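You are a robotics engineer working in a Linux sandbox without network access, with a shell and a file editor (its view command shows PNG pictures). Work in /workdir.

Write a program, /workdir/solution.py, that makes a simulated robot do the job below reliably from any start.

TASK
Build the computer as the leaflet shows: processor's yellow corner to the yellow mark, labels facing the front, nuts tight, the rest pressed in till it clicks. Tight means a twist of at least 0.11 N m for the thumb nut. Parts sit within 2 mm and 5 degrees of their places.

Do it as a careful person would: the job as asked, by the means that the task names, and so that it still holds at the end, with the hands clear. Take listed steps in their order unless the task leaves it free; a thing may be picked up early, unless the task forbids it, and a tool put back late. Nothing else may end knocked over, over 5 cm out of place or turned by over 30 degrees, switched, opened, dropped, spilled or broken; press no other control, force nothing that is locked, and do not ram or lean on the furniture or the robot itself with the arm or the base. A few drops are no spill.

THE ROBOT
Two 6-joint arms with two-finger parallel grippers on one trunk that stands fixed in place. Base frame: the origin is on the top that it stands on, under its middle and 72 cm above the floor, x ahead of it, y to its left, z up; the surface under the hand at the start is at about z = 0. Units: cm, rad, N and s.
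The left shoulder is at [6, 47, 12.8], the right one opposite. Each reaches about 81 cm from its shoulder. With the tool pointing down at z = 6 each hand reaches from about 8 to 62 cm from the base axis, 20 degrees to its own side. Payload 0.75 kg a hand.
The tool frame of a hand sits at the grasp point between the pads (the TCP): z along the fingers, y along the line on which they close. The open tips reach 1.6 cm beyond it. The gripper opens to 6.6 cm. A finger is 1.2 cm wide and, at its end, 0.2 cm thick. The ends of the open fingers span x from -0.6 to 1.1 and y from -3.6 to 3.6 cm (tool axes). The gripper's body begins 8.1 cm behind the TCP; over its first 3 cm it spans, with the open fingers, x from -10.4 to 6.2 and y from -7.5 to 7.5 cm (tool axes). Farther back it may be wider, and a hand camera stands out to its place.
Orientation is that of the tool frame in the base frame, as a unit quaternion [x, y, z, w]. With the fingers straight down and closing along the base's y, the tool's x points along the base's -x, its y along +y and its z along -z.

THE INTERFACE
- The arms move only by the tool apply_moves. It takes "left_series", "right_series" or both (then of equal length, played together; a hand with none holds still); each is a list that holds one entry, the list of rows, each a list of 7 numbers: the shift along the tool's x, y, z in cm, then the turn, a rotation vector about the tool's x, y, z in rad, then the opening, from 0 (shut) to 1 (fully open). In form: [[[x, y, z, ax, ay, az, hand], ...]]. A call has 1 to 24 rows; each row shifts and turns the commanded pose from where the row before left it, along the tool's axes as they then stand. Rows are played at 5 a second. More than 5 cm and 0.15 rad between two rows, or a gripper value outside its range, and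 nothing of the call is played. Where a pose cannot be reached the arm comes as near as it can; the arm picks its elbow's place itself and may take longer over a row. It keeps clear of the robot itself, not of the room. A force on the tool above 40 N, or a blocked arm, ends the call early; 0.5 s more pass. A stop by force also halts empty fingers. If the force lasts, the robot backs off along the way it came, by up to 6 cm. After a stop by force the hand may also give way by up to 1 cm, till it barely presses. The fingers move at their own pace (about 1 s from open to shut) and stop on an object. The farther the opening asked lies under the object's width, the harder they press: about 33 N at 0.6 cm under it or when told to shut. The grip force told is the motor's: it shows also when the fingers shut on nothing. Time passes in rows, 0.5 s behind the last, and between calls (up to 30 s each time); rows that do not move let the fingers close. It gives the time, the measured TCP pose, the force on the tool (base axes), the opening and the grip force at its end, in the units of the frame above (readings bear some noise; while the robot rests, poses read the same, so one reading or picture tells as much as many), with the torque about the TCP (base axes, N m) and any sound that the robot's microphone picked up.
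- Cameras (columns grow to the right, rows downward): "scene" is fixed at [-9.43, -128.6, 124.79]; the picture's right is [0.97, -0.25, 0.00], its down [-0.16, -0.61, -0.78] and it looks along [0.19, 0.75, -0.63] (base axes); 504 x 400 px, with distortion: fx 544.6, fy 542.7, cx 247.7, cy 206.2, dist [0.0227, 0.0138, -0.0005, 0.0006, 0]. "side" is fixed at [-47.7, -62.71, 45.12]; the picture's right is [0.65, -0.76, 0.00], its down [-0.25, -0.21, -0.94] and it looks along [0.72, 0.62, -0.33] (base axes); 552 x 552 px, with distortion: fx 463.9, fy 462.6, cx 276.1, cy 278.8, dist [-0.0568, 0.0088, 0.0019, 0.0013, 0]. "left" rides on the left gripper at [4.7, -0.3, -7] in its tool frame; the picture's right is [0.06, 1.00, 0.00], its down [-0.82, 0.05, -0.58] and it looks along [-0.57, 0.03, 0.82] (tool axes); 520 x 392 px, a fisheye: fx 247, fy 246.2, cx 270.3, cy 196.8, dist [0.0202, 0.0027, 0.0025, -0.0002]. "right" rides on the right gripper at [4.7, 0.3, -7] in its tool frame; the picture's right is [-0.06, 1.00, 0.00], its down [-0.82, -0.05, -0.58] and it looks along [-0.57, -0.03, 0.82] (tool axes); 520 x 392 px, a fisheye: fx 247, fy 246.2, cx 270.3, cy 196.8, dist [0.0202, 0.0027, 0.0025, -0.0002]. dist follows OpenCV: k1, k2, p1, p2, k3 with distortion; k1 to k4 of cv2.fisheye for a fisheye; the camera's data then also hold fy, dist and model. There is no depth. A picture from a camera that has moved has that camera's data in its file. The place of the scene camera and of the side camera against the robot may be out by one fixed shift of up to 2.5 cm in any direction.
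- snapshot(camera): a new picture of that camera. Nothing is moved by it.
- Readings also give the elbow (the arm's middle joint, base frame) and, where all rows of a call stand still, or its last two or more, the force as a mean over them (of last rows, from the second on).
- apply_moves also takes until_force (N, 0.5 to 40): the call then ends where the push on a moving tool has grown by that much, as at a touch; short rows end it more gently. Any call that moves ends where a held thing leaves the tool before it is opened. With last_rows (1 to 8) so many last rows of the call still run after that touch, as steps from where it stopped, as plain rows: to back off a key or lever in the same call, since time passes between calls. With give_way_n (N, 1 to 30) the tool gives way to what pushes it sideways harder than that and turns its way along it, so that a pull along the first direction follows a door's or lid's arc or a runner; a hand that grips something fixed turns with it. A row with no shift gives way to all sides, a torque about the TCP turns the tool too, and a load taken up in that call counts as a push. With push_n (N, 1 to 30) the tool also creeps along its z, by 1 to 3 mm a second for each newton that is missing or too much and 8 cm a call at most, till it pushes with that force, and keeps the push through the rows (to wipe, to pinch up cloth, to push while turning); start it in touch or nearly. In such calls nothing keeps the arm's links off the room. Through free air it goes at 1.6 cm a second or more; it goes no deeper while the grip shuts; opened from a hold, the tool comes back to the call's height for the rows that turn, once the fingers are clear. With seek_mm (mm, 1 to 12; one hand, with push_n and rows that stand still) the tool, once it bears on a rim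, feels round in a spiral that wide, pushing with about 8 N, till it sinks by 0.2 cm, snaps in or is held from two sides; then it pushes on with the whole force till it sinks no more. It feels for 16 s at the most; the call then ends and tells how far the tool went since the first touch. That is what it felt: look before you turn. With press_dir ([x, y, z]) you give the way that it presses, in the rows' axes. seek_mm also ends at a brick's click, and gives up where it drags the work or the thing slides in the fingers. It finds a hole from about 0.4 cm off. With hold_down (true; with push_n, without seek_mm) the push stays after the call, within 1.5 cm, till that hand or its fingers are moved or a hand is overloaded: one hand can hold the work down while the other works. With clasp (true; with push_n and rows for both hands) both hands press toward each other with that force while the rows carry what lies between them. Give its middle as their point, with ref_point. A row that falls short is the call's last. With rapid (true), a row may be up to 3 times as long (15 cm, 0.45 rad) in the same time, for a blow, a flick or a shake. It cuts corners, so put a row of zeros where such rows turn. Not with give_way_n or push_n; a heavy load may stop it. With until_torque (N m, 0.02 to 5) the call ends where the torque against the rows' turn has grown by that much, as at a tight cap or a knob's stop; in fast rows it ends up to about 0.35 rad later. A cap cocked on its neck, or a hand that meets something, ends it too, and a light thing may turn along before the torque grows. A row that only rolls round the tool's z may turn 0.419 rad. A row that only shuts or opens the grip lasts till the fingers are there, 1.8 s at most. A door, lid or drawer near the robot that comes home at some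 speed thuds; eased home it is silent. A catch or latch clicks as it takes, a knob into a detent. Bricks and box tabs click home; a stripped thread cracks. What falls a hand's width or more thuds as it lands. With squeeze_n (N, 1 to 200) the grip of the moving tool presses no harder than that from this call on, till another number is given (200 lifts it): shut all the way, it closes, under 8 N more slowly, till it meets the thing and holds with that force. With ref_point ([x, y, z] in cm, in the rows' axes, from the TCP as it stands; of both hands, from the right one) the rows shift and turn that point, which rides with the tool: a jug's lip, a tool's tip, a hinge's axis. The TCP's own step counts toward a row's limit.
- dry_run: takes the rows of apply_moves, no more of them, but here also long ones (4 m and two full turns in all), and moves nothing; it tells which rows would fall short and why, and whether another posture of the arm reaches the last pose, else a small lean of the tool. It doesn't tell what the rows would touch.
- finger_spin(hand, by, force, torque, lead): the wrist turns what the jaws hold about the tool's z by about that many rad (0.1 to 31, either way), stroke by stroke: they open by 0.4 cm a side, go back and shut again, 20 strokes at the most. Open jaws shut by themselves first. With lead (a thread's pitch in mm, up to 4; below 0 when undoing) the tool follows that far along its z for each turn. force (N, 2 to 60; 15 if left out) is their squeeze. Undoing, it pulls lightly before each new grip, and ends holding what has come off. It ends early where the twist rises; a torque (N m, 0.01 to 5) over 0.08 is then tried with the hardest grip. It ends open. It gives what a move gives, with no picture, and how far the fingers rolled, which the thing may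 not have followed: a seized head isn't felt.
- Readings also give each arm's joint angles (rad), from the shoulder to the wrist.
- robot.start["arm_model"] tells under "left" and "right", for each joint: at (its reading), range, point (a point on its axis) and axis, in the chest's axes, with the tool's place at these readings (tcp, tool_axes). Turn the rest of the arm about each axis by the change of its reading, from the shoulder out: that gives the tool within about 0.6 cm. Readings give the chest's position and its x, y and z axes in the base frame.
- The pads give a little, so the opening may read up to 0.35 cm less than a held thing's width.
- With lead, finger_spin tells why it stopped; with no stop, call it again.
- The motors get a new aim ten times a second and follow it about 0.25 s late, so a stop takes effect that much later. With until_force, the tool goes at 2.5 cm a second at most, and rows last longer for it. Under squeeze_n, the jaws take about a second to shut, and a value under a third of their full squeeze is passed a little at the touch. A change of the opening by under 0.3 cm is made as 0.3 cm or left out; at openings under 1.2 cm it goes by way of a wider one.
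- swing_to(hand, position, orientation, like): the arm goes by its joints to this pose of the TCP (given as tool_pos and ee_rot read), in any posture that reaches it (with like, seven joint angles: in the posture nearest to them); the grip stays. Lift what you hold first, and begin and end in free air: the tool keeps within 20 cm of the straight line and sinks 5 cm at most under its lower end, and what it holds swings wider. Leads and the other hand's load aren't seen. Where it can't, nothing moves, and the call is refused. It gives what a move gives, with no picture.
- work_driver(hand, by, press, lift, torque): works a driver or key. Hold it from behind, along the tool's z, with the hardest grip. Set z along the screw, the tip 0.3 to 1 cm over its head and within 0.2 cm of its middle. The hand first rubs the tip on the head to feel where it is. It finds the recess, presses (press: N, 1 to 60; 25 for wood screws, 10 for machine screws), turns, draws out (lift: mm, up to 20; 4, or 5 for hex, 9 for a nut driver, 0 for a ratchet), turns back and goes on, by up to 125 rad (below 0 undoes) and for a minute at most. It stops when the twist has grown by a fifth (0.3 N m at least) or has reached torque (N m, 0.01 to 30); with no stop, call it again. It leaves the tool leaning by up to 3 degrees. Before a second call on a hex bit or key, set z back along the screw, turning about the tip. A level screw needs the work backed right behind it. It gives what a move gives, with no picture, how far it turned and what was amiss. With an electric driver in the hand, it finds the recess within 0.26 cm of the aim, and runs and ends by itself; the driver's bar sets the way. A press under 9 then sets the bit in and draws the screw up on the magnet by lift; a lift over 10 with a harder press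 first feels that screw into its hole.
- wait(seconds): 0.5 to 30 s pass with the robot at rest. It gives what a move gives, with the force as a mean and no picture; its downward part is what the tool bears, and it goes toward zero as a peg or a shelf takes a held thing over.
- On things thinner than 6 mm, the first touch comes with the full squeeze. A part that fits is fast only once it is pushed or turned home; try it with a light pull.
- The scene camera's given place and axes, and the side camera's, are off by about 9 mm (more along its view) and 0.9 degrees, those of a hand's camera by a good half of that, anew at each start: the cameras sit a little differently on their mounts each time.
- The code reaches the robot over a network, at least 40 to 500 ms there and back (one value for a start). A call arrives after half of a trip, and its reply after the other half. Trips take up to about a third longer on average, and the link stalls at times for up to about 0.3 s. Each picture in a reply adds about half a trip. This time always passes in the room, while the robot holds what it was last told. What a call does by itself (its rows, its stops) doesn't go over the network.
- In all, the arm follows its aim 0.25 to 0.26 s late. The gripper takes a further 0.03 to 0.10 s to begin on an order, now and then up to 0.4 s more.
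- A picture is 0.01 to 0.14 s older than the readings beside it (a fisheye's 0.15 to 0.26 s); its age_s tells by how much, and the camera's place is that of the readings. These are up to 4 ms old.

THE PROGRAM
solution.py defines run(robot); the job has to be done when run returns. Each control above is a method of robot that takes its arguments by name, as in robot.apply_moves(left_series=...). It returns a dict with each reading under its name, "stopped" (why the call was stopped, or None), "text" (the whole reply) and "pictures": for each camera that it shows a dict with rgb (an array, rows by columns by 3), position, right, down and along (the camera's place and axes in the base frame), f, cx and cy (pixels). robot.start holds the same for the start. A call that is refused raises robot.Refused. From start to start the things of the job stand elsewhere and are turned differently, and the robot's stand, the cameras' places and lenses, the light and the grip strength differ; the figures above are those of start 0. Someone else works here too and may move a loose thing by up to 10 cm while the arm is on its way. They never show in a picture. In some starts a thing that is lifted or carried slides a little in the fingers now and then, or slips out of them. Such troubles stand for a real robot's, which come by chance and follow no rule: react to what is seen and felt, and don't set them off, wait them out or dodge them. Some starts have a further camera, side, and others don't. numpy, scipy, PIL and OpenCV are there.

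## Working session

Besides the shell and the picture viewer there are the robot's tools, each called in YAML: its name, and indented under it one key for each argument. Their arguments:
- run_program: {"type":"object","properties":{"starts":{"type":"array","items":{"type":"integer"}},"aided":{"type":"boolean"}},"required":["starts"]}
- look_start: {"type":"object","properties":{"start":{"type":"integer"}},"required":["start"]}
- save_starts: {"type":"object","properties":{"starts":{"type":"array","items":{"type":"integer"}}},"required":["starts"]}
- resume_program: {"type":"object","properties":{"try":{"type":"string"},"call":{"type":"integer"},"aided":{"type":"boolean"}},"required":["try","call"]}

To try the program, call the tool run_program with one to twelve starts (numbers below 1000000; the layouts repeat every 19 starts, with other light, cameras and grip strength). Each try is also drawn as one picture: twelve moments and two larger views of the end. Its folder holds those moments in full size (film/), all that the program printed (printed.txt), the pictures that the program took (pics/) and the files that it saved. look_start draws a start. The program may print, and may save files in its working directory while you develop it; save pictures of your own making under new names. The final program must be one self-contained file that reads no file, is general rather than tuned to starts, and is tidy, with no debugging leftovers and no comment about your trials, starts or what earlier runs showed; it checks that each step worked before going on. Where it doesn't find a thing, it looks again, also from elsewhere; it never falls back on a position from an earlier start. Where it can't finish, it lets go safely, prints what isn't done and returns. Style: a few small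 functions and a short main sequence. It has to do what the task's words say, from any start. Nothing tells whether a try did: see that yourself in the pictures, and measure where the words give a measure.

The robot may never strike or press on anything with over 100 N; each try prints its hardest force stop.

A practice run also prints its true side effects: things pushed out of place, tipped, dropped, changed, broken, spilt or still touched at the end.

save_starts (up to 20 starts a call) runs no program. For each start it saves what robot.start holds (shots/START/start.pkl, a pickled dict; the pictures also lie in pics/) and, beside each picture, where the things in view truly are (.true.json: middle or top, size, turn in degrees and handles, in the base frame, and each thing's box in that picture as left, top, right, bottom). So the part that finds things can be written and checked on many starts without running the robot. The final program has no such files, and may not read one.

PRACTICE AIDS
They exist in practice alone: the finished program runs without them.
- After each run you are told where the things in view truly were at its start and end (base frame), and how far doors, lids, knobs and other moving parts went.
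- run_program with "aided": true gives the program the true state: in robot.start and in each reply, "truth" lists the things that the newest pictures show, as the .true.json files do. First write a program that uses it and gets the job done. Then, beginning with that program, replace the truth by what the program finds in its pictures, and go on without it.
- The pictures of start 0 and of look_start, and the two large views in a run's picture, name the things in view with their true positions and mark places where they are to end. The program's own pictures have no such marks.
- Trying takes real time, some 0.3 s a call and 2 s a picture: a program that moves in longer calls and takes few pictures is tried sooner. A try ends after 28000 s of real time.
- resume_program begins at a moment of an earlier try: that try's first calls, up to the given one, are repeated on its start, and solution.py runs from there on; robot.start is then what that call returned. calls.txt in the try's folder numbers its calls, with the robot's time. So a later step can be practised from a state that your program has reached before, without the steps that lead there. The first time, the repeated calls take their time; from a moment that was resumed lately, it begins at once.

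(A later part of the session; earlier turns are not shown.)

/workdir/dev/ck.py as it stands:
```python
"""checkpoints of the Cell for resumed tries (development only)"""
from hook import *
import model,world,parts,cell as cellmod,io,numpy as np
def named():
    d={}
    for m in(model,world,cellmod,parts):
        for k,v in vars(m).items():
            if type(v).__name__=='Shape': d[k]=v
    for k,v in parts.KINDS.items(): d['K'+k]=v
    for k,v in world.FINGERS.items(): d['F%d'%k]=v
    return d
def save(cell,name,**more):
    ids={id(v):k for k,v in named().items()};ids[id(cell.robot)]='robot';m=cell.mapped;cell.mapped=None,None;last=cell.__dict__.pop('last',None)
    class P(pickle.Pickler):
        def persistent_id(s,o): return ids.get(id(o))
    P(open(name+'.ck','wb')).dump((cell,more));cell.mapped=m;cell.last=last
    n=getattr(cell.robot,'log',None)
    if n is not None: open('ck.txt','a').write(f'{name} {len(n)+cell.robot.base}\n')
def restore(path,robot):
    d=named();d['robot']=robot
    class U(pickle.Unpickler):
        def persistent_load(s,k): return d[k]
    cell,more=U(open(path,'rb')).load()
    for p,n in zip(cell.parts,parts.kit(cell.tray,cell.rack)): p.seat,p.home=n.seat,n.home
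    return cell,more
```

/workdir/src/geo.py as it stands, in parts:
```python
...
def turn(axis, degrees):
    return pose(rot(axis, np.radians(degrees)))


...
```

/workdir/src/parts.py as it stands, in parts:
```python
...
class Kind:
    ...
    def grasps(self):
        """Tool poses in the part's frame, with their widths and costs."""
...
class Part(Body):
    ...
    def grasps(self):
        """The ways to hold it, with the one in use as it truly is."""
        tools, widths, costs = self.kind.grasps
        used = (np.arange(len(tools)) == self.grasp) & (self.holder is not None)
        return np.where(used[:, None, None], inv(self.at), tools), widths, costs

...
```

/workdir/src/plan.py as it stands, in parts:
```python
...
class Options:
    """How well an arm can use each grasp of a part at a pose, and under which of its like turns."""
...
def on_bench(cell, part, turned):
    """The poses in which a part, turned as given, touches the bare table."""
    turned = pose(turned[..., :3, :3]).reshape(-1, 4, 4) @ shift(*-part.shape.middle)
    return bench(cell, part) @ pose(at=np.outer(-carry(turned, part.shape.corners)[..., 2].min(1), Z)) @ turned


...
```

```bash
cd /workdir; cat src/cell.py src/survey.py; cat dev/ex.py dev/t15.py dev/build.py src/head.txt
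```

```text
from parts import *


# ---------------------------------------------------------------- the work cell: what is known, and moving and looking in it

class Cell:
    def __init__(self, robot):
        self.robot, self.arms = robot, [Arm(robot, side) for side in ("left", "right")]
        self.fingers = {arm: [Finger(arm.side, sign) for sign in (1, -1)] for arm in self.arms}
        self.stand, self.desk, self.leaflet, self.board, self.tray, self.rack, self.haze = self.bodies = [
            Body(name, shape) for name, shape in dict(stand=STAND, desk=DESK, leaflet=LEAFLET, board=BOARD, tray=TRAY, rack=RACK, haze=HAZE).items()]
        self.stand.put(np.eye(4), 1)
        self.mapped, self.parts = (None, None), kit(self.tray, self.rack)
        self.bodies += self.parts

    def other(self, arm):
        return self.arms[arm is self.arms[0]]

    def lying(self, but=()):
        return [(body.shape, body.at) for body in self.bodies if body.base is not None and not body.holder and body not in but]

    def ground(self, but=()):
        placed = self.lying(but)
        key = np.round([at for _, at in placed], 2).tobytes()
        if key != self.mapped[0]:
            self.mapped = key, Ground(placed)
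        return self.mapped[1]

    def figure(self, arm, q=None):
        """An arm and its load as (shape, pose) pairs."""
        q = arm.joints if q is None else q
        tool = arm.fk(q)
        return limbs(arm, q, arm.width, tool) + ([(arm.load.shape, tool @ arm.load.at)] if arm.load else [])

    def room(self, *arguments, **options):
        return self.rooms(*arguments, **options).min(0)

    def rooms(self, arm, q, ground, width=None, others=None, drop=0.0, loaded=True):
        """For each row of joints, how far the arm and its load stay from the room, and how far from the other arm."""
        tools, joints, axes = arm.frames(q)
        forearm = joints[:, 2:3] + np.linspace(0, 1, 9)[:, None] * (joints[:, 3:4] - joints[:, 2:3])
        points, pads = [hand_points(tools, arm.width if width is None else width), forearm], [HAND_PADS, np.full(9, 1.5)]
        if arm.load and loaded:
            points.append(carry(tools @ arm.load.at, arm.load.shape.hull_points))
            pads.append(np.zeros(points[-1].shape[1]))
        points, pads = np.concatenate(points, 1), np.concatenate(pads)
        out = (ground.room(points - np.reshape(drop, (-1, 1, 1)) * Z) - pads).min(1)
        corner = joints[:, 2] + 0.2 * np.cross(joints[:, 2] - joints[:, 1], axes[:, 1])
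        around = np.concatenate([forearm, corner[:, None]], 1)[:, None] + 2.5 * np.r_[np.eye(3), -Z[None]][:, None]
        out = np.minimum(out, ground.room(around).min((1, 2)) - 1.3)
        others = self.figure(self.other(arm)) if others is None else others
        beside = np.minimum((outside(others, points) - pads).min(1), outside(others, forearm).min(1) - 5) if others else out + 9
        return np.array([out, beside])

    def route(self, arm, goal):
        """A free way of the joints to the goal, by way of raised poses where needed; None if there is none."""
        if not np.all(np.isfinite(goal)):
            return None
        ground, ends = self.ground(), np.array([arm.joints, goal])
        tools, tight = arm.fk(ends), np.maximum(self.rooms(arm, ends, ground), [(-9, -0.8), (-9, 0)])
        stops = [[q] for q in ends]
        for tool, vias in zip(tools, stops):
            back = unit((arm.shoulder - tool[:3, 3]) * (1, 1, 0))
            tries = arm.ik(np.array([shift(*(up * Z + inward * back - out * tool[:3, 2])) @ tool for up, inward, out in (
                (5, 0, 0), (0, 0, 5), (10, 0, 0), (8, 4, 0), (16, 0, 0), (14, 8, 0), (5, 0, 10), (22, 10, 0), (10, 18, 0))]))
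            vias += list(tries[arm.reaches(tries)])

        @functools.cache
        def free(a, b):
            path = arm.swept(np.array(a), np.array(b), 1.5)
            spots = arm.fk(path)[:, :3, 3]
            gone = np.linalg.norm(spots[:, None] - tools[:, :3, 3], axis=-1) + 6 * np.abs(path[:, None] - ends).max(-1)
            needed = np.minimum((tight[:, None] + 0.05 * gone).min(-1) - 0.2, 1.0)
            return np.all(self.rooms(arm, path, ground, drop=np.minimum(0.25 * gone.min(1), 2.5)) > needed)

        ways = [[ends[0], a, b, goal] for a in stops[0] for b in stops[1]] + [[ends[0], a, arm.ik(park(arm)), b, goal] for a in stops[0] for b in stops[1]]
        for way in sorted(ways, key=lambda way: np.abs(np.diff(way, axis=0) * (3, 3, 3, 1, 1, 1)).max(1).sum()):
            legs = [(a, b) for a, b in itertools.pairwise(way) if np.any(a != b)]
            if all(free(tuple(a), tuple(b)) for a, b in legs):
                return np.concatenate([part for a, b in legs for part in (arm.swept(a, b), [b])] or [[goal]])
        return None

    def go(self, arm, goal):
        path = self.route(arm, goal)
        if path is None:
            self.clear_away(self.other(arm))
            path = self.route(arm, goal)
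        if path is None:
            raise Trouble(f"no free way for the {arm.side} arm")
        arm.trim = np.eye(4)
        if not arm.follow(path):
            raise Trouble(f"the {arm.side} arm was stopped: {arm.reply['stopped']}")

    def clear_away(self, arm):
        path = self.route(arm, arm.ik(park(arm)))
        if path is not None and apart(arm.tool, park(arm))[0] > 2:
            arm.follow(path)

    def widen(self, arm):
        """Opens the fingers as far as there is room."""
        widths = np.linspace(FULL_WIDTH, arm.width, 5)
        rooms = self.room(arm, np.tile(arm.joints, (5, 1)), self.ground(), widths)
        width = widths[np.argmax(rooms > min(rooms[-1] - 0.01, 0.3))]
        if width > arm.width + 0.4:
            arm.grip(width)

    def free_hand(self, arm):
        """Readies a hand for looking: open, and with the other arm out of the way."""
        self.clear_away(self.other(arm))
        self.widen(arm)

    def shoot(self, *arms):
        reply = self.robot.wait(seconds=0.5)
        for arm in self.arms:
            arm.take(reply)
        stances = {arm.side: Stance(arm) for arm in self.arms}
        return [Shot(arm.side, stances).expose(self.robot.snapshot(camera=arm.side)["pictures"][arm.side]) for arm in arms]

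    def viewpoints(self, arm, targets, near, far, others, count=70, lowest=22):
        """Joints of random free poses whose camera looks at one of the targets."""
        n = 2500
        look = np.einsum("nij,njk->nik", rot(1, RANDOM.uniform(-0.75, -0.1, n)), rot(0, RANDOM.uniform(-0.2, 0.2, n)))[..., 2]
        turned = rot(2, RANDOM.uniform(-np.pi, np.pi, n)) @ rot(1, RANDOM.uniform(-1.1, 0.9, n)) @ rot(0, RANDOM.normal(0, 0.3, n)) @ DOWN[:3, :3]
        reach = (turned @ (arm.mount[:3, 3] + look * RANDOM.uniform(near, far, (n, 1)))[..., None])[..., 0]
        q = arm.ik(pose(turned, targets[RANDOM.integers(len(targets), size=n)] - reach))
        q = q[arm.reaches(q) & (np.abs(q[:, 3]) < 1.9) & ((turned @ look[..., None])[:, 2, 0] < -np.sin(np.radians(lowest)))][:4 * count]
        return q[self.room(arm, q, self.ground(), FULL_WIDTH, others, 1.5) > 1.0][:count] if len(q) else q

    def in_sight(self, arm, q, points, placed):
        """Which of the points the camera would see with the arm at q."""
        camera = arm.fk(q) @ arm.mount
        sight = points - camera[:3, 3]
        far = np.linalg.norm(sight, axis=1)
        free = trace(placed + hand_shapes(arm.fk(q), FULL_WIDTH), camera[:3, 3], sight / far[:, None])[0] > far - 0.3
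        return free & arm.lens.inside(arm.lens.project(sight @ camera[:3, :3]), 15), sight

    def reachable(self, arm, choices, merits):
        """The best of some rows of joints to which there is a free way."""
        for number in np.argsort(merits)[::-1][:8]:
            if np.isfinite(merits[number]) and self.route(arm, choices[number]) is not None:
                return choices[number]
        raise Trouble(f"no place for the {arm.side} hand to go")

    def look_from(self, arm, q):
        self.go(arm, q)
        self.widen(arm)
        return self.shoot(arm)[0]


def park(arm):
    side = np.sign(arm.root[1])
    return shift(27, 40 * side, 24) @ turn(2, -50 * side) @ DOWN


HAZE = Shape(box("unknown", -5, 75, -60, 60, 0, 13), Solid("unknown", [(x, y, z) for x, z in ((42, 0), (58, 28), (75, 28), (75, 0)) for y in (-32, 42)]))
from cell import *


# ---------------------------------------------------------------- calibrating on the board and surveying the table

def furnish(cell, board):
    cell.desk.put(board, 1e-3)


def known(cell, but=()):
    return [body for body in cell.bodies if body.base is not None and body is not cell.haze and body not in but]


def sight_board(cell, shot):
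    """Finds the board in a shot of an arm not yet calibrated; gives its pose as that camera has it, or None."""
    evidence = [(Evidence(shot, [(DESK, shift(34, 0, -5))] + staged(shot, [])), 30)]
    x, y, yaw = np.mgrid[20:46:1.5, -16:21:1.5, -0.3:0.31:0.1].reshape(3, -1)
    at = climb(evidence, BOARD, pose(rot(2, yaw), np.c_[x, y, 0 * x]), 1.0, 0.05)
    total, area = support(evidence, BOARD, at[None])
    return at if total > 2 * area > 300 else None


def align(cell, shot, at):
    """Corrects a shot's stance by the board, which it seems to see at the given pose."""
    stance = shot.stances[shot.side]
    tool, spread = stance.tool()[0], stance.error.spread
    stance.error.value, stance.error.spread = to_twist(inv(tool) @ cell.board.at @ inv(at) @ tool), Guess(5, 0.2).spread
    found = hits(fit([shot], known(cell), [cell.board], [stance.error], (16, 11, 7, 4, 3), lambda body: 5))
    stance.error.spread = spread
    return found.mean() > 0.55 and len(found) > 150


def calibrate(cell, shots, marks, reaches=(4, 3)):
    """Fits both arms' offsets and the marks' poses to the shots."""
    guesses = [guess for arm in cell.arms for guess in (arm.offset, arm.footing, arm.mount_error)]
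    measured = marks + [finger for arm in cell.arms for finger in cell.fingers[arm]]
    return fit(shots, known(cell), measured, guesses + [body.error for body in marks] + stance_errors(shots), reaches, lambda body: 6)


def board_shots(cell, arm, shots):
    """Looks at the board from poses that differ in every joint, calibrating as it goes."""
    cell.clear_away(cell.other(arm))
    used = []
    for attempt in range(14):
        centre = cell.board.at if used or cell.board.base is not None else shift(31, 2) @ shift(*RANDOM.normal(size=2) * 2 * attempt)
        choices = cell.viewpoints(arm, carry(centre, [(0, 3, 2)]), *((17, 28) if used else (30, 34)), None, lowest=35 if used else 55)
        points = carry(centre, BOARD.skin[0][BOARD.skin[1][:, 2] > 0])
        share = np.array([cell.in_sight(arm, q, points, [])[0].mean() for q in choices])
        fresh = np.abs((choices[:, None] - (used or [arm.joints])) * (3, 2, 2, 1.5, 1.5, 0.8)).sum(-1).min(1)
        shot = cell.look_from(arm, cell.reachable(arm, choices, np.minimum(share, 0.7) * 12 + (fresh if used else -0.2 * fresh)))
        at = cell.board.at if len(used) > 1 else sight_board(cell, shot)
        if at is not None and cell.board.base is None:
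            cell.board.put(shift(*at[:2, 3]) @ turn(2, heading(at)), 5, 5, 0.03, 0.001, 0.001, 0.2)
            furnish(cell, cell.board.at)
        if at is not None and align(cell, shot, at):
            used.append(arm.joints)
            shots.append(shot)
            calibrate(cell, shots, [cell.board], (4,))
            furnish(cell, cell.board.at)
        elif not shots:
            cell.board.base = None
        if len(used) == 5:
            return
    raise Trouble("the board was not found")


def table_shots(cell, arm, region, count, near=24, far=32):
    """Pictures that between them show the points of a region, from more than one side if they can."""
    placed = cell.lying([cell.haze]) + cell.figure(cell.other(arm))
    choices = cell.viewpoints(arm, region, near, far, None, 110, 50)
    worth = []
    for q in choices:
        seen, sight = cell.in_sight(arm, q, region, placed)
        worth.append(seen * np.clip((50 - np.linalg.norm(sight, axis=1)) / 15, 0, 1) * (unit(sight)[:, 2] < -0.5))
    worth, have, shots = np.array(worth), np.zeros(len(region)), []
    for _ in range(count):
        merits = (0.4 ** have - 0.4 ** (have + worth)).sum(1)
        shots.append(cell.look_from(arm, cell.reachable(arm, choices, merits * (1 - 0.04 * np.abs(choices - arm.joints).max(1)))))
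        have += worth[np.abs(choices - arm.joints).sum(1).argmin()]
    return shots


def half_table(arm):
    region = np.stack(np.meshgrid(np.arange(3, 66, 4.0), np.arange(-2, 57, 4.0) * np.sign(arm.root[1]), 1.5), -1).reshape(-1, 3)
    return region[np.linalg.norm((region - arm.root)[:, :2], axis=1) > 12]
from hook import *
from work import *
import ck,traceback,re,builtins
np.set_printoptions(linewidth=250,suppress=True,precision=2)
PLAIN=re.compile(r'^(t:|left|right|chest|stops so)')
def extra(text): return ' '.join(l[:400] for l in text.split('\n') if l and not PLAIN.match(l))
CUR=[0];COUNT={}
class Cap(Exception): pass
LIMIT=dict(troubles=5,minutes=40);T0=time.time()
def MARK(cell,tag):
    name=f'{tag}{CUR[0]}';COUNT[name]=COUNT.get(name,0)+1;name+='abcdefghijklmnopqrstuvwxyz'[COUNT[name]-1].replace('a','')
    note(f'@{name} {len(cell.robot.log)+cell.robot.base}');ck.save(cell,name,last=getattr(cell,'last',None),part=cell.parts[CUR[0]])
    if tag=='trouble' and (COUNT[f'{tag}{CUR[0]}']>=LIMIT['troubles'] or time.time()-T0>60*LIMIT['minutes']): raise Cap(name)
builtins.MARK=MARK
def begin(robot,path=None,base=0):
    r=Spy(robot);r.base=base
    if path: 
        cell,more=ck.restore('/workdir/runs/'+path+'.ck',r)
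        was=[a.read for a in cell.arms]
        for a in cell.arms: a.take(robot.start);a.clicked=a.lost=False
        for p in cell.parts: p.__dict__={**dict(proofs=[],tried=[],presses=0),**p.__dict__}
        print('replay off',[np.abs(a.read-q).max().round(3) for a,q in zip(cell.arms,was)])
    else: cell=Cell(r);more={}
    return r,cell,more
def go(robot,path=None,base=0,ks=range(15),first=None):
    r,cell,more=begin(robot,path,base);t=time.time()
    try:
        if not path: print('unseen',[p.name for p in survey(cell)]);ck.save(cell,'survey')
        if first: first(r,cell,more)
        for k in ks:
            CUR[0]=k
            try: install(cell,cell.parts[k]);MARK(cell,'in')
            except Trouble as e:
                print('FAILED',k,e);MARK(cell,'end');retire(cell)
                if k in(2,3): break
        retire(cell)
    except Cap as e: print('CAPPED at',e)
    except Exception: traceback.print_exc(limit=-3,file=sys.stdout);MARK(cell,'end')
    finally: r.save();print('real',round(time.time()-t))
from lab import *
from work import *
import ck
np.set_printoptions(linewidth=250,suppress=True,precision=2)
def shots_of(cell,D,a,b):
    out=[]
    for s in D['shots']:
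        if a<s['call']<=b:
            for x in cell.arms: x.take(s['read'])
            out.append(Shot(s['side'],{x.side:Stance(x) for x in cell.arms}).expose(s['pic']))
    return out
def calls(run): return {l.split()[0]:int(l.split()[1]) for l in open(f'/workdir/runs/{run}/ck.txt')}
if __name__=='__main__':
  flip=shift(z=1.21)@DOWN
  for run in('042_start5','044_start20','044_start21','046_start22','046_start23','042_start6'):
    cell,_=ck.restore(f'/workdir/runs/{run}/survey.ck',None);D=pickle.load(open(f'/workdir/runs/{run}/data.pkl','rb'));a=calls(run)['survey'];part=cell.parts[0]
    S=shots_of(cell,D,a,a+(10 if run!='042_start6' else 70))
    if run=='042_start6':
        c2,_=ck.restore(f'/workdir/runs/{run}/trouble0b.ck',None);part.put(c2.parts[0].at,.3,.05)
    refine(cell,S[:6],part);print(run,part.at[:3,2])
    for at in(part.at,part.at@flip):
        print('  ',[(round(float(f),2),round(float(dot_contrast(s,at)),2)) for s in S if (f:=unit(carry(inv(at),s.camera()[0][:3,3]))[2])>.3])
  t=time.time();p,final=next_leg(cell,part);print(p.cost,final,p.goal[:3,2:].T,np.degrees(np.arccos(p.steepness)),(p.pick.at[p.chain[0][1]]@part.kind.grasps[0][p.chain[0][1]])[:3,2],time.time()-t)
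  part.put(shift(*part.at[:2,3])@flip,.3,.05);p,final=next_leg(cell,part);print(p.cost,final,p.goal[:3,2:].T,np.degrees(np.arccos(p.steepness)))
import re,sys
order='geo solid vision model arm world search space parts cell survey finder plan work'.split()
head=open('/workdir/src/head.txt').read();body=[]
for f in order:
    L=[l for l in open(f'/workdir/src/{f}.py').read().split('\n') if not l.endswith('# dbg') and not re.match(r'(from \S+ )?import ',l)]
    body.append('\n'.join(L).strip('\n'))
s=head+'\n'+'\n\n\n'.join(body)+'\n';s=re.sub(r'\n{4,}','\n\n\n',s)
open(sys.argv[1] if len(sys.argv)>1 else '/workdir/solution.py','w').write(s);print(s.count('\n'),'lines')
"""Builds the computer that the leaflet shows, with two arms and their hand cameras.

The arms are calibrated on the mainboard, and all things are found by matching their shapes to the pictures.
Each part is then taken, passed on or set upright where its grasp requires that, lined up over its socket
while the other hand's camera watches, and pressed or screwed home. A step that fails is tried anew.
"""
import contextlib
import functools
import itertools

import cv2
import numpy as np
from scipy.spatial import ConvexHull
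from scipy.spatial.transform import Rotation
```

```bash
cd /workdir; nproc; free -g | head -2; cat src/arm.py; grep -n "BEEPER\|^NUT\|^COIN" -A2 src/model.py | head -30; cat src/space.py
```

```text
2
               total        used        free      shared  buff/cache   available
Mem:               3           0           2           0           1           3
from geo import *


# ---------------------------------------------------------------- the arms

JOINT_LOW = np.array([-3.0, -1.75, 0.4, -2.9, 0.25, -2.95])
JOINT_HIGH = np.array([3.0, 1.18, 2.9, 2.9, 2.12, 2.95])
STIFFNESS = np.array([200.0, 280.0, 300.0, 30.0, 60.0, 20.0])   # N m / rad
FRICTION = np.array([4.0, 14.0, 9.0, 2.0, 3.0, 4.0]) * 1e-3     # rad by which a moving joint trails its aim
ELBOW_KINK, FULL_WIDTH = 0.196, 6.6


class Trouble(Exception):
    """A step did not work out."""


class Lens:
    """A hand's fisheye camera."""

    def __init__(self, picture):
        self.focus, self.scale, self.centre = picture["f"], (picture["f"], picture["fy"]), (picture["cx"], picture["cy"])
        self.bend, self.size = [*picture["dist"][::-1], 1], np.array(picture["rgb"].shape[1::-1])

    def project(self, points):
        off = np.hypot(points[..., :1], points[..., 1:2]) + 1e-9
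        angle = np.arctan2(off, points[..., 2:])
        return (points[..., :2] * (angle * np.polyval(self.bend, angle ** 2) / off) * self.scale + self.centre).astype(np.float32)

    def rays(self, pixels):
        flat = (pixels - self.centre) / self.scale
        off = angle = np.linalg.norm(flat, axis=-1, keepdims=True) + 1e-9
        for _ in range(5):
            angle = off / np.polyval(self.bend, angle ** 2)
        return np.concatenate([flat * np.sin(angle) / off, np.cos(angle)], -1)

    def inside(self, pixels, margin=3):
        lit = np.linalg.norm(pixels - self.centre, axis=-1) < 1.06 * self.focus - margin
        return lit & np.all((pixels > margin) & (pixels < self.size - 1 - margin), -1)


class Arm:
    """One arm. Its joints are the readings plus offsets that the hand's camera calibrates."""

    def __init__(self, robot, side):
        self.robot, self.side = robot, side
        model = robot.start["arm_model"][side]
        points = np.array(model["point"] + [model["tcp"]]) + robot.start["chest position"]
        self.root = points[1]
        self.links = [np.linalg.norm(points[a] - points[b]) for a, b in ((1, 3), (3, 5), (5, 7))]
        self.offset, self.footing, self.mount_error = Guess(0.035), Guess(0.5, 0.5, 0.2, 1e-6, 1e-6, 1e-6), Guess(0.3, 0.012)
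        self.lean, self.opening, self.gain = np.zeros(6), 1.0, np.ones(3, np.float32)
        self.clicked = self.lost = False
        self.take(robot.start)
        self.aim, self.bias, self.trim = self.read + self.sag(self.read), np.zeros(6), np.eye(4)
        camera = robot.start["pictures"][side]
        axes = Rotation.from_matrix(np.array([camera[k] for k in ("right", "down", "along")]).T).as_matrix()
        self.mount, self.lens, self.load = inv(self.tool) @ pose(axes, camera["position"]), Lens(camera), None

    def take(self, reply):
        self.reply = reply
        tool = pose(Rotation.from_quat(reply[self.side + "_ee_rot"]).as_matrix(), reply[self.side + "_tool_pos"])
        self.read = self.ik(shift(*self.footing.value[:3]) @ tool)
        self.width = reply[self.side + "_grip_width"]

    @property
    def shoulder(self):
        return self.root + self.footing.value[:3]

    @property
    def joints(self):
        return self.read + self.offset.value

    @property
    def tool(self):
        return self.fk(self.joints)

    def frames(self, q):
        """Tool pose, a point on each joint's axis, and the axes."""
        base = rot(2, q[..., 0])
        upper = base @ rot(1, q[..., 1] - np.pi / 2 + ELBOW_KINK)
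        fore = base @ rot(1, q[..., 1] + q[..., 2] - np.pi / 2)
        rolled = fore @ rot(0, q[..., 3])
        hand = rolled @ rot(1, q[..., 4]) @ rot(0, q[..., 5]) @ rot(1, np.pi / 2)
        elbow = self.shoulder + self.links[0] * upper[..., 0]
        wrist = elbow + self.links[1] * fore[..., 0]
        shoulder = np.broadcast_to(self.shoulder, elbow.shape)
        return (pose(hand, wrist + self.links[2] * hand[..., 2]),
                np.stack([shoulder, shoulder, elbow, wrist, wrist, wrist], -2),
                np.stack([base[..., 2], base[..., 1], base[..., 1], fore[..., 0], rolled[..., 1], hand[..., 2]], -2))

    def fk(self, q):
        return self.frames(q)[0]

    def jacobian(self, q, point=None):
        tool, points, axes = self.frames(q)
        return np.r_[np.cross(axes, (tool[:3, 3] if point is None else point) - points).T, axes.T]

    def ik(self, tool):
        """Joints for tool poses (nan where out of reach), with the elbow up and the wrist not flipped."""
        upper, fore, hand = self.links
        wrist = tool[..., :3, 3] - hand * tool[..., :3, 2] - self.shoulder
        reach, flat = np.linalg.norm(wrist, axis=-1), np.hypot(wrist[..., 0], wrist[..., 1])
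        with np.errstate(invalid="ignore"):
            bend = np.arccos((reach ** 2 - upper ** 2 - fore ** 2) / (2 * upper * fore))
        rise = np.arctan2(wrist[..., 2], flat) + np.arctan2(fore * np.sin(bend), upper + fore * np.cos(bend))
        swing = np.arctan2(wrist[..., 1], wrist[..., 0])
        rest = np.swapaxes(rot(2, swing) @ rot(1, bend - rise), -1, -2) @ tool[..., :3, :3] @ rot(1, -np.pi / 2)
        return np.stack([swing, np.pi / 2 - ELBOW_KINK - rise, bend + ELBOW_KINK,
                         np.arctan2(rest[..., 1, 0], -rest[..., 2, 0]), np.arccos(np.clip(rest[..., 0, 0], -1, 1)),
                         np.arctan2(rest[..., 0, 1], rest[..., 0, 2])], -1)

    def reaches(self, q):
        read = q - self.offset.value
        return np.all((read > JOINT_LOW) & (read < JOINT_HIGH), -1)

    def sag(self, q):
        points = self.frames(q)[1]
        out = np.linalg.norm((points[3] - points[[0, 2]])[:, :2], axis=1)
        return np.array([0, -4.0e-4 * out[0], -2.0e-4 * out[1], 0, 0, 0])

    def effort(self):
        """By how much (rad) the joints' aims lead them, gravity aside, as told by the force that is reckoned at the wrist."""
        return -self.jacobian(self.read, self.frames(self.read)[1][3])[:3].T @ self.reply[self.side + "_contact_force"] / 100 / STIFFNESS

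    def scatter(self, q):
        """By how much (rad) the joints' aims vary from one command to the next; most where the arm is stretched."""
        return 0.07 * np.linalg.norm(np.linalg.pinv(self.jacobian(q))[:, :3], axis=1)

    def rows(self, aims):
        rows = []
        for a, b in itertools.pairwise(aims):
            for count in itertools.count(1):
                poses = self.fk(np.linspace(a, b, count + 1))
                steps = np.array([to_twist(m) for m in inv(poses[:-1]) @ poses[1:]])
                if np.linalg.norm(steps[:, :3], axis=1).max() < 4.5 and np.linalg.norm(steps[:, 3:], axis=1).max() < 0.145:
                    break
            rows += [[float(v) for v in step] + [float(self.opening)] for step in steps]
        return rows

    def play(self, rows, **options):
        for i in range(0, len(rows), 24):
            self.take(self.robot.apply_moves(**{self.side + "_series": [rows[i:i + 24]]}, **options))
            self.clicked |= any(line.startswith("heard") and ("snap" in line or "click" in line) for line in self.reply["text"].splitlines())
            self.lost |= "left the tool" in (self.reply["stopped"] or "")
            if self.reply["stopped"] or "is now the measured" in self.reply["text"]:
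                self.aim, self.bias = self.read + self.sag(self.read) + self.effort(), np.zeros(6)
                return False
        return True

    def follow(self, path, push=None):
        """Takes the joints along path, leading each by what gravity and friction hold back.

        Where the tool may touch something, push is the force (N) that it is to exert.
        """
        if not np.all(np.isfinite(path)):
            raise Trouble(f"the {self.side} arm cannot reach that far")
        q, lean, aims = self.read, self.lean, [self.aim]
        extra = 0 if push is None else self.jacobian(path[-1])[:3].T @ push / 100 / STIFFNESS
        for goal in np.asarray(path) - self.offset.value:
            way = np.sign(goal - q)
            lean = lean + way * np.clip(0.9 - lean * way, 0, None) * np.clip(np.abs(goal - q) / 1.2e-3 - 0.25, 0, 1)
            q = goal
            aims.append(q + self.sag(q) + self.bias + lean * FRICTION + extra)
        self.aim = aims[-1]
        played = self.play(self.rows(aims + aims[-1:]))
        lag = self.aim - self.read - self.sag(self.read) - self.bias - extra
        self.lean = np.clip(lag / FRICTION, -1, 1)
        if played and push is None:
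            self.bias = self.bias + (lag - self.lean * FRICTION) / (1 + (self.scatter(path[-1]) / 0.006) ** 2)
        return played

    def relax(self):
        """Takes back any push, and stays."""
        self.lean = np.zeros(6)
        self.follow([self.joints], 0 * Z)

    def roll(self, angle, step=0.4, rest=0, **options):
        """Turns the last joint alone to an angle and rests for some rows; tells whether it got there."""
        count = int(abs(angle - self.aim[5]) / step) + 1
        row, self.aim = [0.0] * 5 + [float(angle - self.aim[5]) / count, float(self.opening)], np.r_[self.aim[:5], angle]
        return self.play([row] * count + [[0.0] * 6 + row[6:]] * rest, **options)

    def twist(self):
        """The torque (N m) that the tool exerts about its own axis."""
        return -np.dot(self.reply[self.side + "_wrist_torque"], self.tool[:3, 2])

    def grip(self, width, **options):
        """Moves the fingers, with the aim eased so that friction keeps the arm still meanwhile."""
        aims = [self.aim] + [self.aim - 0.8 * self.lean * FRICTION] * 3
        self.aim, self.lean, self.opening = aims[-1], 0.2 * self.lean, min(width / FULL_WIDTH, 1.0)
        self.play(self.rows(aims), **options)

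    def straight(self, goal, step=2.5, start=None):
        """Joints along the straight way to a tool pose."""
        start = self.tool if start is None else start
        far, angle = apart(start, goal)
        twist = to_twist(inv(start) @ goal)
        return self.ik(np.array([start @ from_twist(twist * part) for part in np.linspace(0, 1, int(max(far / step, angle / 8)) + 2)[1:]]))

    def line(self, goal, step=2.5, push=None):
        return self.follow(self.straight(goal, step), push)

    def swept(self, a, b, step=3.5):
        """Joints along an even turn of all joints."""
        coarse = self.fk(np.linspace(a, b, 6))[:, :3, 3]
        count = max(5 * np.linalg.norm(np.diff(coarse, axis=0), axis=1).max() / step, np.abs(b - a).max() / 0.12)
        return np.linspace(a, b, int(count) + 2)[1:]
26:COIN = Shape(disc("metal", 0, 0, 2.0, 0, 0.3), disc("grey", 0, 0, 2.0, 0.2, 0.31))
27:BEEPER = Shape(disc("black", 0, 0, 1.2, 0, 1.19), disc("grey", 0, 0, 0.26, 1.1, 1.21))
28:NUT = Shape(disc("chrome", 0, 0, 0.9, 0, 2.6), disc("black", 0, 0, 1.77, 2.61, 3.99))
29-SINK = Shape(block("metal", 0, 0, 3.0, 3.0, 0, 0.4), block("metal", 0, 0, 5.62, 7.55, 0.4, 3.02),
30-             *[block("black", 0, y, 7.65, 1.38, 0.44, 0.64) for y in (-4.74, 4.74)],
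from search import *


# ---------------------------------------------------------------- free space

class Ground:
    """The height of everything in the room, as it is and widened by several radii."""
    CELL, CORNER, SIZE, RADII = 0.15, np.array([-16.0, -76.0]), (660, 1010), (0, 0.15, 0.3, 0.6, 1.05, 1.8, 3.0)

    def __init__(self, placed):
        self.maps = [np.zeros(self.SIZE, np.float32)]
        for shape, at in placed:
            for solid in shape.solids:
                self.paint(carry(at, solid.points), solid.planes @ inv(at))
        for grow in np.round(np.diff(self.RADII) / self.CELL).astype(int):
            self.maps.append(cv2.dilate(self.maps[-1], cv2.getStructuringElement(cv2.MORPH_ELLIPSE, (2 * grow + 1,) * 2)))
        self.maps = np.stack(self.maps, -1)

    def paint(self, points, planes):
        cells = np.round((points[:, :2] - self.CORNER) / self.CELL).astype(np.int32)
        low, high = cells.min(0).clip(0), np.minimum(cells.max(0) + 1, self.SIZE)
        if np.all(high > low) and points[:, 2].max() > 0:
            mask = cv2.fillConvexPoly(np.zeros(high - low, np.uint8), cv2.convexHull((cells - low)[:, ::-1].astype(np.int32)), 1)
            x, y = np.ogrid[low[0]:high[0], low[1]:high[1]]
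            top = np.full(mask.shape, points[:, 2].max())
            for a, b, c, d in planes[planes[:, 2] > 0.4]:
                top = np.minimum(top, -(a * (x * self.CELL + self.CORNER[0]) + b * (y * self.CELL + self.CORNER[1]) + d) / c)
            self.maps[0][x, y] = np.maximum(self.maps[0][x, y], top * mask)

    def heights(self, points):
        cells = np.round((points[..., :2] - self.CORNER) / self.CELL).astype(int).clip(0, np.array(self.SIZE) - 1)
        return self.maps[cells[..., 0], cells[..., 1]]

    def height(self, points):
        return self.heights(points)[..., 0]

    def room(self, points):
        """About how far points are from things, with height counting threefold; below 0 inside."""
        above = (points[..., 2:].astype(np.float32) - self.heights(points)) * 3
        side = np.hypot(np.float32((0,) + self.RADII[:-1]), above.clip(0)).min(-1).clip(None, self.RADII[-1])
        return np.where(above[..., 0] < 0, above[..., 0] / 3, side)


FINGER_POINTS = np.r_[Shape(FINGERS[1].solids[0]).frame_points(0.6), Shape(*FINGERS[1].solids[1:]).frame_points(2.4)]
HAND_POINTS = np.r_[FINGER_POINTS, FINGER_POINTS * (1, -1, 1), HAND.frame_points(3.2)]
HAND_SIDES = np.outer(np.r_[np.repeat((0.5, -0.5), len(FINGER_POINTS)), np.zeros(len(HAND_POINTS) - 2 * len(FINGER_POINTS))], Y)
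HAND_PADS = np.clip(0.13 * (0.6 - HAND_POINTS[:, 2]), 0, 1.3)
TIP = np.array([0.34, 0, 1.6])


def hand_points(tools, width):
    return (HAND_POINTS + np.multiply.outer(width, HAND_SIDES)) @ np.swapaxes(tools[..., :3, :3], -1, -2) + tools[..., None, :3, 3]


def outside(placed, points):
    """How far points are outside all of some (shape, pose) pairs, at least."""
    return np.min([shape.depth(carry(inv(at), points).astype(np.float32)).min(-1) for shape, at in placed], 0)
```

```bash
cd /workdir/dev; cat > t16.py <<'E'
from t15 import *
run='042_start6'
cell,_=ck.restore(f'/workdir/runs/{run}/trouble0b.ck',None);part=cell.parts[0]
print(part.at, [ (b.name,b.at[:3,3]) for b in cell.bodies if b.base is not None])
tools=part.kind.grasps[0];print(len(tools))
for arm in cell.arms:
    o=Options(cell,arm,part,part.at,4,0)
    ok=np.isfinite(o.cost)
    print(arm.side,[(i,round(o.cost[i],1),(o.at[i]@tools[i])[:3,2].round(2), tools[i][:3,2].round(2)) for i in np.flatnonzero(ok)])
for lean in (20,25,30,35):
  for rel in on_bench(cell,part,ROUND[::4]@turn(1,lean)):
    for arm in cell.arms:
        o=Options(cell,arm,part,rel,3,.3)
        print(lean,arm.side,[(int(i),round(float(o.cost[i]),1)) for i in np.flatnonzero(np.isfinite(o.cost))])
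E
time python t16.py 2>&1 | cut -c1-700 | head -50
```

```text
[[ -0.05  -0.03  -1.    42.38]
 [  0.15  -0.99   0.02 -37.24]
 [ -0.99  -0.15   0.06   0.59]
 [  0.     0.     0.     1.  ]] [('stand', array([0., 0., 0.])), ('desk', array([28.99, -0.99, -0.  ])), ('leaflet', array([45.11, -3.46,  0.05])), ('board', array([29.06, -1.03, -0.03])), ('tray', array([ 29.74, -31.13,   0.  ])), ('rack', array([27.58, 30.02,  0.01])), ('beeper', array([ 42.38, -37.24,   0.59])), ('coin cell', array([ 22.1 , -29.42,   1.32])), ('processor', array([ 22.28, -24.6 ,   1.39])), ('heat sink', array([ 20.49, -47.41,   0.04])), ('thumb nut', array([ 25.2 , -41.56,   1.7 ])), ('thumb nut', array([ 27.79, -29.74,   0.52])), ('thumb nut', array([ 28.61, -26.33,   0.52])), ('thumb nut', array([ 27.77, -22.23,   0.55])), ('fan', array([ 51.27, -35.54,  -0.03])), ('mem
72
left []
right [(np.int64(2), np.float64(2.0), array([-0.4 , -0.1 , -0.91]), array([0.  , 0.94, 0.34])), (np.int64(3), np.float64(3.8), array([-0.55, -0.08, -0.83]), array([0.  , 0.87, 0.5 ])), (np.int64(14), np.float64(8.4), array([-0.69, -0.07, -0.72]), array([ 0.  , -0.77,  0.64])), (np.int64(15), np.float64(6.2), array([-0.55, -0.08, -0.83]), array([ 0.  , -0.87,  0.5 ])), (np.int64(16), np.float64(3.9), array([-0.4 , -0.1 , -0.91]), array([ 0.  , -0.94,  0.34])), (np.int64(17), np.float64(4.6), array([-0.23, -0.11, -0.97]), array([ 0.  , -0.98,  0.17])), (np.int64(37), np.float64(4.6), array([-0.23, -0.11, -0.97]), array([0.  , 0.98, 0.17])), (np.int64(38), np.float64(3.9), array([-0.4 , -0.1 , 
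20 left [(23, 4.2), (24, 1.6), (25, 0.9), (26, 0.1), (27, 0.4), (28, 0.5), (29, 0.9), (30, 1.7), (31, 5.3), (59, 5.3), (60, 1.7), (61, 0.9), (62, 0.5), (63, 0.4), (64, 0.1), (65, 0.9), (66, 1.6), (67, 4.2)]
20 right [(21, 8.9), (22, 4.9), (23, 4.2), (24, 1.6), (25, 0.9), (26, 0.1), (27, 0.4), (28, 0.5), (29, 0.9), (30, 1.6), (31, 6.0), (59, 6.0), (60, 1.6), (61, 0.9), (62, 0.5), (63, 0.4), (64, 0.1), (65, 0.9), (66, 1.6), (67, 4.2), (68, 4.9), (69, 8.9)]
20 left [(23, 3.0), (24, 1.7), (25, 0.9), (26, 0.9), (27, 0.4), (28, 0.4), (29, 0.4), (30, 0.6), (31, 1.7), (59, 1.7), (60, 0.6), (61, 0.4), (62, 0.4), (63, 0.4), (64, 0.9), (65, 0.9), (66, 1.7), (67, 3.0)]
20 right [(20, 5.6), (21, 2.4), (22, 1.4), (23, 1.1), (24, 0.6), (25, 0.5), (26, 0.4), (27, 0.5), (28, 0.4), (29, 0.4), (30, 0.6), (31, 0.8), (32, 1.4), (58, 1.4), (59, 0.8), (60, 0.6), (61, 0.4), (62, 0.4), (63, 0.5), (64, 0.4), (65, 0.5), (66, 0.6), (67, 1.1), (68, 1.4), (69, 2.4), (70, 5.6)]
20 left [(21, 4.4), (22, 1.1), (23, 0.8), (24, 2.4), (29, 0.1), (30, 0.1), (31, 0.4), (32, 4.5), (58, 4.5), (59, 0.4), (60, 0.1), (61, 0.1), (66, 2.4), (67, 0.8), (68, 1.1), (69, 4.4)]
20 right [(20, 2.5), (21, 1.6), (22, 0.9), (23, 0.8), (24, 2.4), (29, 0.1), (30, 0.1), (31, 0.4), (32, 0.9), (33, 2.9), (57, 2.9), (58, 0.9), (59, 0.4), (60, 0.1), (61, 0.1), (66, 2.4), (67, 0.8), (68, 0.9), (69, 1.6), (70, 2.5)]
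20 left [(21, 1.5), (22, 0.8), (30, 1.6), (31, 0.4), (32, 0.8), (58, 0.8), (59, 0.4), (60, 1.6), (68, 0.8), (69, 1.5)]
20 right [(21, 1.5), (22, 0.8), (30, 1.6), (31, 0.4), (32, 0.8), (58, 0.8), (59, 0.4), (60, 1.6), (68, 0.8), (69, 1.5)]
20 left [(20, 2.9), (21, 1.6), (22, 0.9), (23, 0.8), (24, 2.4), (29, 0.1), (30, 0.1), (31, 0.4), (32, 0.9), (33, 5.7), (57, 5.7), (58, 0.9), (59, 0.4), (60, 0.1), (61, 0.1), (66, 2.4), (67, 0.8), (68, 0.9), (69, 1.6), (70, 2.9)]
20 right [(21, 4.4), (22, 1.0), (23, 0.8), (24, 2.5), (29, 0.1), (30, 0.1), (31, 0.4), (32, 3.8), (58, 3.8), (59, 0.4), (60, 0.1), (61, 0.1), (66, 2.5), (67, 0.8), (68, 1.0), (69, 4.4)]
20 left [(20, 5.3), (21, 2.4), (22, 1.4), (23, 1.2), (24, 0.6), (25, 0.5), (26, 0.4), (27, 0.5), (28, 0.4), (29, 0.4), (30, 0.7), (31, 0.8), (32, 3.7), (58, 3.7), (59, 0.8), (60, 0.7), (61, 0.4), (62, 0.4), (63, 0.5), (64, 0.4), (65, 0.5), (66, 0.6), (67, 1.2), (68, 1.4), (69, 2.4), (70, 5.3)]
20 right [(23, 3.8), (24, 1.9), (25, 1.2), (26, 0.9), (27, 0.4), (28, 0.4), (29, 0.4), (30, 0.6), (31, 1.7), (59, 1.7), (60, 0.6), (61, 0.4), (62, 0.4), (63, 0.4), (64, 0.9), (65, 1.2), (66, 1.9), (67, 3.8)]
25 left [(21, 7.9), (22, 4.6), (23, 2.3), (24, 1.5), (25, 0.1), (26, 0.2), (27, 0.6), (28, 0.3), (29, 1.4), (30, 1.7), (31, 2.4), (59, 2.4), (60, 1.7), (61, 1.4), (62, 0.3), (63, 0.6), (64, 0.2), (65, 0.1), (66, 1.5), (67, 2.3), (68, 4.6), (69, 7.9)]
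25 right [(21, 6.3), (22, 5.2), (23, 2.5), (24, 1.5), (25, 0.1), (26, 0.2), (27, 0.6), (28, 0.3), (29, 1.4), (30, 1.5), (31, 2.7), (59, 2.7), (60, 1.5), (61, 1.4), (62, 0.3), (63, 0.6), (64, 0.2), (65, 0.1), (66, 1.5), (67, 2.5), (68, 5.2), (69, 6.3)]
25 left [(23, 4.4), (24, 2.7), (25, 1.6), (26, 0.2), (27, 0.6), (28, 0.6), (29, 0.5), (30, 0.7), (31, 1.1), (59, 1.1), (60, 0.7), (61, 0.5), (62, 0.6), (63, 0.6), (64, 0.2), (65, 1.6), (66, 2.7), (67, 4.4)]
25 right [(20, 5.7), (21, 2.4), (22, 1.2), (23, 0.7), (24, 0.7), (25, 0.5), (26, 0.2), (27, 1.1), (28, 0.6), (29, 0.5), (30, 0.7), (31, 0.7), (32, 1.2), (33, 4.9), (57, 4.9), (58, 1.2), (59, 0.7), (60, 0.7), (61, 0.5), (62, 0.6), (63, 1.1), (64, 0.2), (65, 0.5), (66, 0.7), (67, 0.7), (68, 1.2), (69, 2.4), (70, 5.7)]
25 left [(21, 1.5), (22, 0.7), (23, 2.0), (29, 1.8), (30, 0.2), (31, 0.3), (32, 0.8), (58, 0.8), (59, 0.3), (60, 0.2), (61, 1.8), (67, 2.0), (68, 0.7), (69, 1.5)]
25 right [(19, 4.4), (20, 2.0), (21, 1.2), (22, 0.7), (23, 2.5), (29, 1.8), (30, 0.2), (31, 0.3), (32, 0.6), (33, 1.2), (57, 1.2), (58, 0.6), (59, 0.3), (60, 0.2), (61, 1.8), (67, 2.5), (68, 0.7), (69, 1.2), (70, 2.0), (71, 4.4)]
25 left [(21, 1.1), (30, 8.9), (31, 0.2), (32, 0.6), (33, 3.4), (57, 3.4), (58, 0.6), (59, 0.2), (60, 8.9), (69, 1.1)]
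25 right [(21, 1.1), (30, 8.9), (31, 0.2), (32, 0.6), (33, 3.4), (57, 3.4), (58, 0.6), (59, 0.2), (60, 8.9), (69, 1.1)]
25 left [(19, 3.6), (20, 2.0), (21, 1.2), (22, 0.7), (23, 2.6), (29, 1.8), (30, 0.2), (31, 0.3), (32, 0.6), (33, 5.2), (57, 5.2), (58, 0.6), (59, 0.3), (60, 0.2), (61, 1.8), (67, 2.6), (68, 0.7), (69, 1.2), (70, 2.0), (71, 3.6)]
25 right [(21, 1.5), (22, 0.9), (23, 2.0), (29, 1.8), (30, 0.2), (31, 0.3), (32, 0.7), (58, 0.7), (59, 0.3), (60, 0.2), (61, 1.8), (67, 2.0), (68, 0.9), (69, 1.5)]
25 left [(20, 5.3), (21, 2.4), (22, 1.3), (23, 0.7), (24, 0.7), (25, 0.5), (26, 0.2), (27, 1.2), (28, 0.6), (29, 0.5), (30, 0.7), (31, 0.7), (32, 1.3), (33, 4.4), (57, 4.4), (58, 1.3), (59, 0.7), (60, 0.7), (61, 0.5), (62, 0.6), (63, 1.2), (64, 0.2), (65, 0.5), (66, 0.7), (67, 0.7), (68, 1.3), (69, 2.4), (70, 5.3)]
25 right [(24, 4.1), (25, 1.8), (26, 0.2), (27, 0.6), (28, 0.6), (29, 0.5), (30, 0.7), (31, 1.1), (59, 1.1), (60, 0.7), (61, 0.5), (62, 0.6), (63, 0.6), (64, 0.2), (65, 1.8), (66, 4.1)]
30 left [(21, 7.5), (23, 2.7), (24, 1.6), (25, 0.1), (26, 0.4), (27, 0.8), (28, 0.5), (29, 0.4), (30, 1.6), (31, 2.7), (59, 2.7), (60, 1.6), (61, 0.4), (62, 0.5), (63, 0.8), (64, 0.4), (65, 0.1), (66, 1.6), (67, 2.7), (69, 7.5)]
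30 right [(21, 6.5), (22, 5.3), (23, 2.7), (24, 1.6), (25, 0.1), (26, 0.4), (27, 0.8), (28, 0.5), (29, 0.4), (30, 1.6), (31, 2.6), (59, 2.6), (60, 1.6), (61, 0.4), (62, 0.5), (63, 0.8), (64, 0.4), (65, 0.1), (66, 1.6), (67, 2.7), (68, 5.3), (69, 6.5)]
30 left [(22, 6.9), (23, 3.9), (24, 6.4), (25, 2.3), (26, 0.4), (27, 0.9), (28, 0.6), (29, 0.4), (30, 0.5), (31, 0.8), (32, 5.0), (58, 5.0), (59, 0.8), (60, 0.5), (61, 0.4), (62, 0.6), (63, 0.9), (64, 0.4), (65, 2.3), (66, 6.4), (67, 3.9), (68, 6.9)]
30 right [(19, 3.5), (20, 5.1), (21, 2.4), (22, 1.5), (23, 0.7), (24, 0.5), (25, 0.4), (26, 0.7), (27, 3.1), (28, 0.6), (29, 0.4), (30, 0.5), (31, 0.7), (32, 1.5), (33, 3.4), (57, 3.4), (58, 1.5), (59, 0.7), (60, 0.5), (61, 0.4), (62, 0.6), (63, 3.1), (64, 0.7), (65, 0.4), (66, 0.5), (67, 0.7), (68, 1.5), (69, 2.4), (70, 5.1), (71, 3.5)]
30 left [(21, 1.2), (22, 0.5), (23, 2.1), (29, 1.9), (30, 0.2), (31, 0.2), (32, 0.5), (33, 4.4), (57, 4.4), (58, 0.5), (59, 0.2), (60, 0.2), (61, 1.9), (67, 2.1), (68, 0.5), (69, 1.2)]
30 right [(19, 3.1), (20, 1.6), (21, 0.9), (22, 0.5), (23, 2.1), (29, 2.2), (30, 0.2), (31, 0.2), (32, 0.5), (33, 0.9), (34, 2.3), (56, 2.3), (57, 0.9), (58, 0.5), (59, 0.2), (60, 0.2), (61, 2.2), (67, 2.1), (68, 0.5), (69, 0.9), (70, 1.6), (71, 3.1)]
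30 left [(20, 1.5), (21, 0.8), (31, 1.6), (32, 0.4), (33, 0.8), (57, 0.8), (58, 0.4), (59, 1.6), (69, 0.8), (70, 1.5)]
30 right [(20, 1.5), (21, 0.8), (31, 1.6), (32, 0.4), (33, 0.8), (57, 0.8), (58, 0.4), (59, 1.6), (69, 0.8), (70, 1.5)]
30 left [(19, 2.9), (20, 1.6), (21, 0.9), (22, 0.5), (23, 2.1), (29, 2.2), (30, 0.2), (31, 0.2), (32, 0.5), (33, 0.9), (34, 6.3), (56, 6.3), (57, 0.9), (58, 0.5), (59, 0.2), (60, 0.2), (61, 2.2), (67, 2.1), (68, 0.5), (69, 0.9), (70, 1.6), (71, 2.9)]
30 right [(20, 9.3), (21, 1.5), (22, 0.9), (23, 2.4), (29, 1.9), (30, 0.2), (31, 0.2), (32, 0.5), (33, 3.7), (57, 3.7), (58, 0.5), (59, 0.2), (60, 0.2), (61, 1.9), (67, 2.4), (68, 0.9), (69, 1.5), (70, 9.3)]
30 left [(20, 4.7), (21, 2.4), (22, 1.5), (23, 0.7), (24, 0.5), (25, 0.4), (26, 0.7), (27, 3.9), (28, 0.7), (29, 0.4), (30, 0.5), (31, 0.7), (32, 1.5), (33, 3.3), (57, 3.3), (58, 1.5), (59, 0.7), (60, 0.5), (61, 0.4), (62, 0.7), (63, 3.9), (64, 0.7), (65, 0.4), (66, 0.5), (67, 0.7), (68, 1.5), (69, 2.4), (70, 4.7)]
30 right [(22, 5.4), (23, 2.8), (24, 2.3), (25, 1.5), (26, 0.4), (27, 0.9), (28, 0.6), (29, 0.4), (30, 0.5), (31, 0.8), (32, 4.3), (58, 4.3), (59, 0.8), (60, 0.5), (61, 0.4), (62, 0.6), (63, 0.9), (64, 0.4), (65, 1.5), (66, 2.3), (67, 2.8), (68, 5.4)]
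35 left [(23, 3.4), (24, 0.3), (25, 0.2), (26, 0.6), (27, 1.1), (28, 0.7), (29, 0.6), (30, 3.0), (60, 3.0), (61, 0.6), (62, 0.7), (63, 1.1), (64, 0.6), (65, 0.2), (66, 0.3), (67, 3.4)]
35 right [(22, 5.0), (23, 3.5), (24, 0.3), (25, 0.2), (26, 0.6), (27, 1.1), (28, 0.7), (29, 0.6), (30, 3.0), (31, 5.1), (59, 5.1), (60, 3.0), (61, 0.6), (62, 0.7), (63, 1.1), (64, 0.6), (65, 0.2), (66, 0.3), (67, 3.5), (68, 5.0)]
35 left [(22, 4.1), (23, 3.1), (24, 2.5), (25, 1.7), (26, 0.6), (27, 1.2), (28, 0.6), (29, 0.6), (30, 0.6), (31, 0.8), (32, 2.3), (58, 2.3), (59, 0.8), (60, 0.6), (61, 0.6), (62, 0.6), (63, 1.2), (64, 0.6), (65, 1.7), (66, 2.5), (67, 3.1), (68, 4.1)]
35 right [(19, 3.6), (20, 4.3), (21, 2.8), (22, 1.5), (23, 0.8), (24, 0.6), (25, 0.6), (26, 1.3), (28, 1.7), (29, 0.6), (30, 0.6), (31, 0.8), (32, 1.5), (33, 3.0), (34, 4.4), (56, 4.4), (57, 3.0), (58, 1.5), (59, 0.8), (60, 0.6), (61, 0.6), (62, 1.7), (64, 1.3), (65, 0.6), (66, 0.6), (67, 0.8), (68, 1.5), (69, 2.8), (70, 4.3), (71, 3.6)]
35 left [(20, 1.6), (21, 0.8), (22, 0.4), (23, 2.6), (24, 3.6), (29, 2.0), (30, 0.6), (31, 0.3), (32, 0.3), (33, 0.8), (57, 0.8), (58, 0.3), (59, 0.3), (60, 0.6), (61, 2.0), (66, 3.6), (67, 2.6), (68, 0.4), (69, 0.8), (70, 1.6)]
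35 right [(18, 5.2), (19, 2.0), (20, 1.2), (21, 0.7), (22, 0.3), (23, 2.6), (24, 3.6), (29, 2.9), (30, 1.0), (31, 0.3), (32, 0.3), (33, 0.6), (34, 1.2), (36, 5.2), (56, 1.2), (57, 0.6), (58, 0.3), (59, 0.3), (60, 1.0), (61, 2.9), (66, 3.6), (67, 2.6), (68, 0.3), (69, 0.7), (70, 1.2), (71, 2.0)]
35 left [(20, 1.1), (31, 8.9), (32, 0.2), (33, 0.6), (34, 3.4), (56, 3.4), (57, 0.6), (58, 0.2), (59, 8.9), (70, 1.1)]
real	0m10.441s
user	0m10.436s
sys	0m0.274s
```

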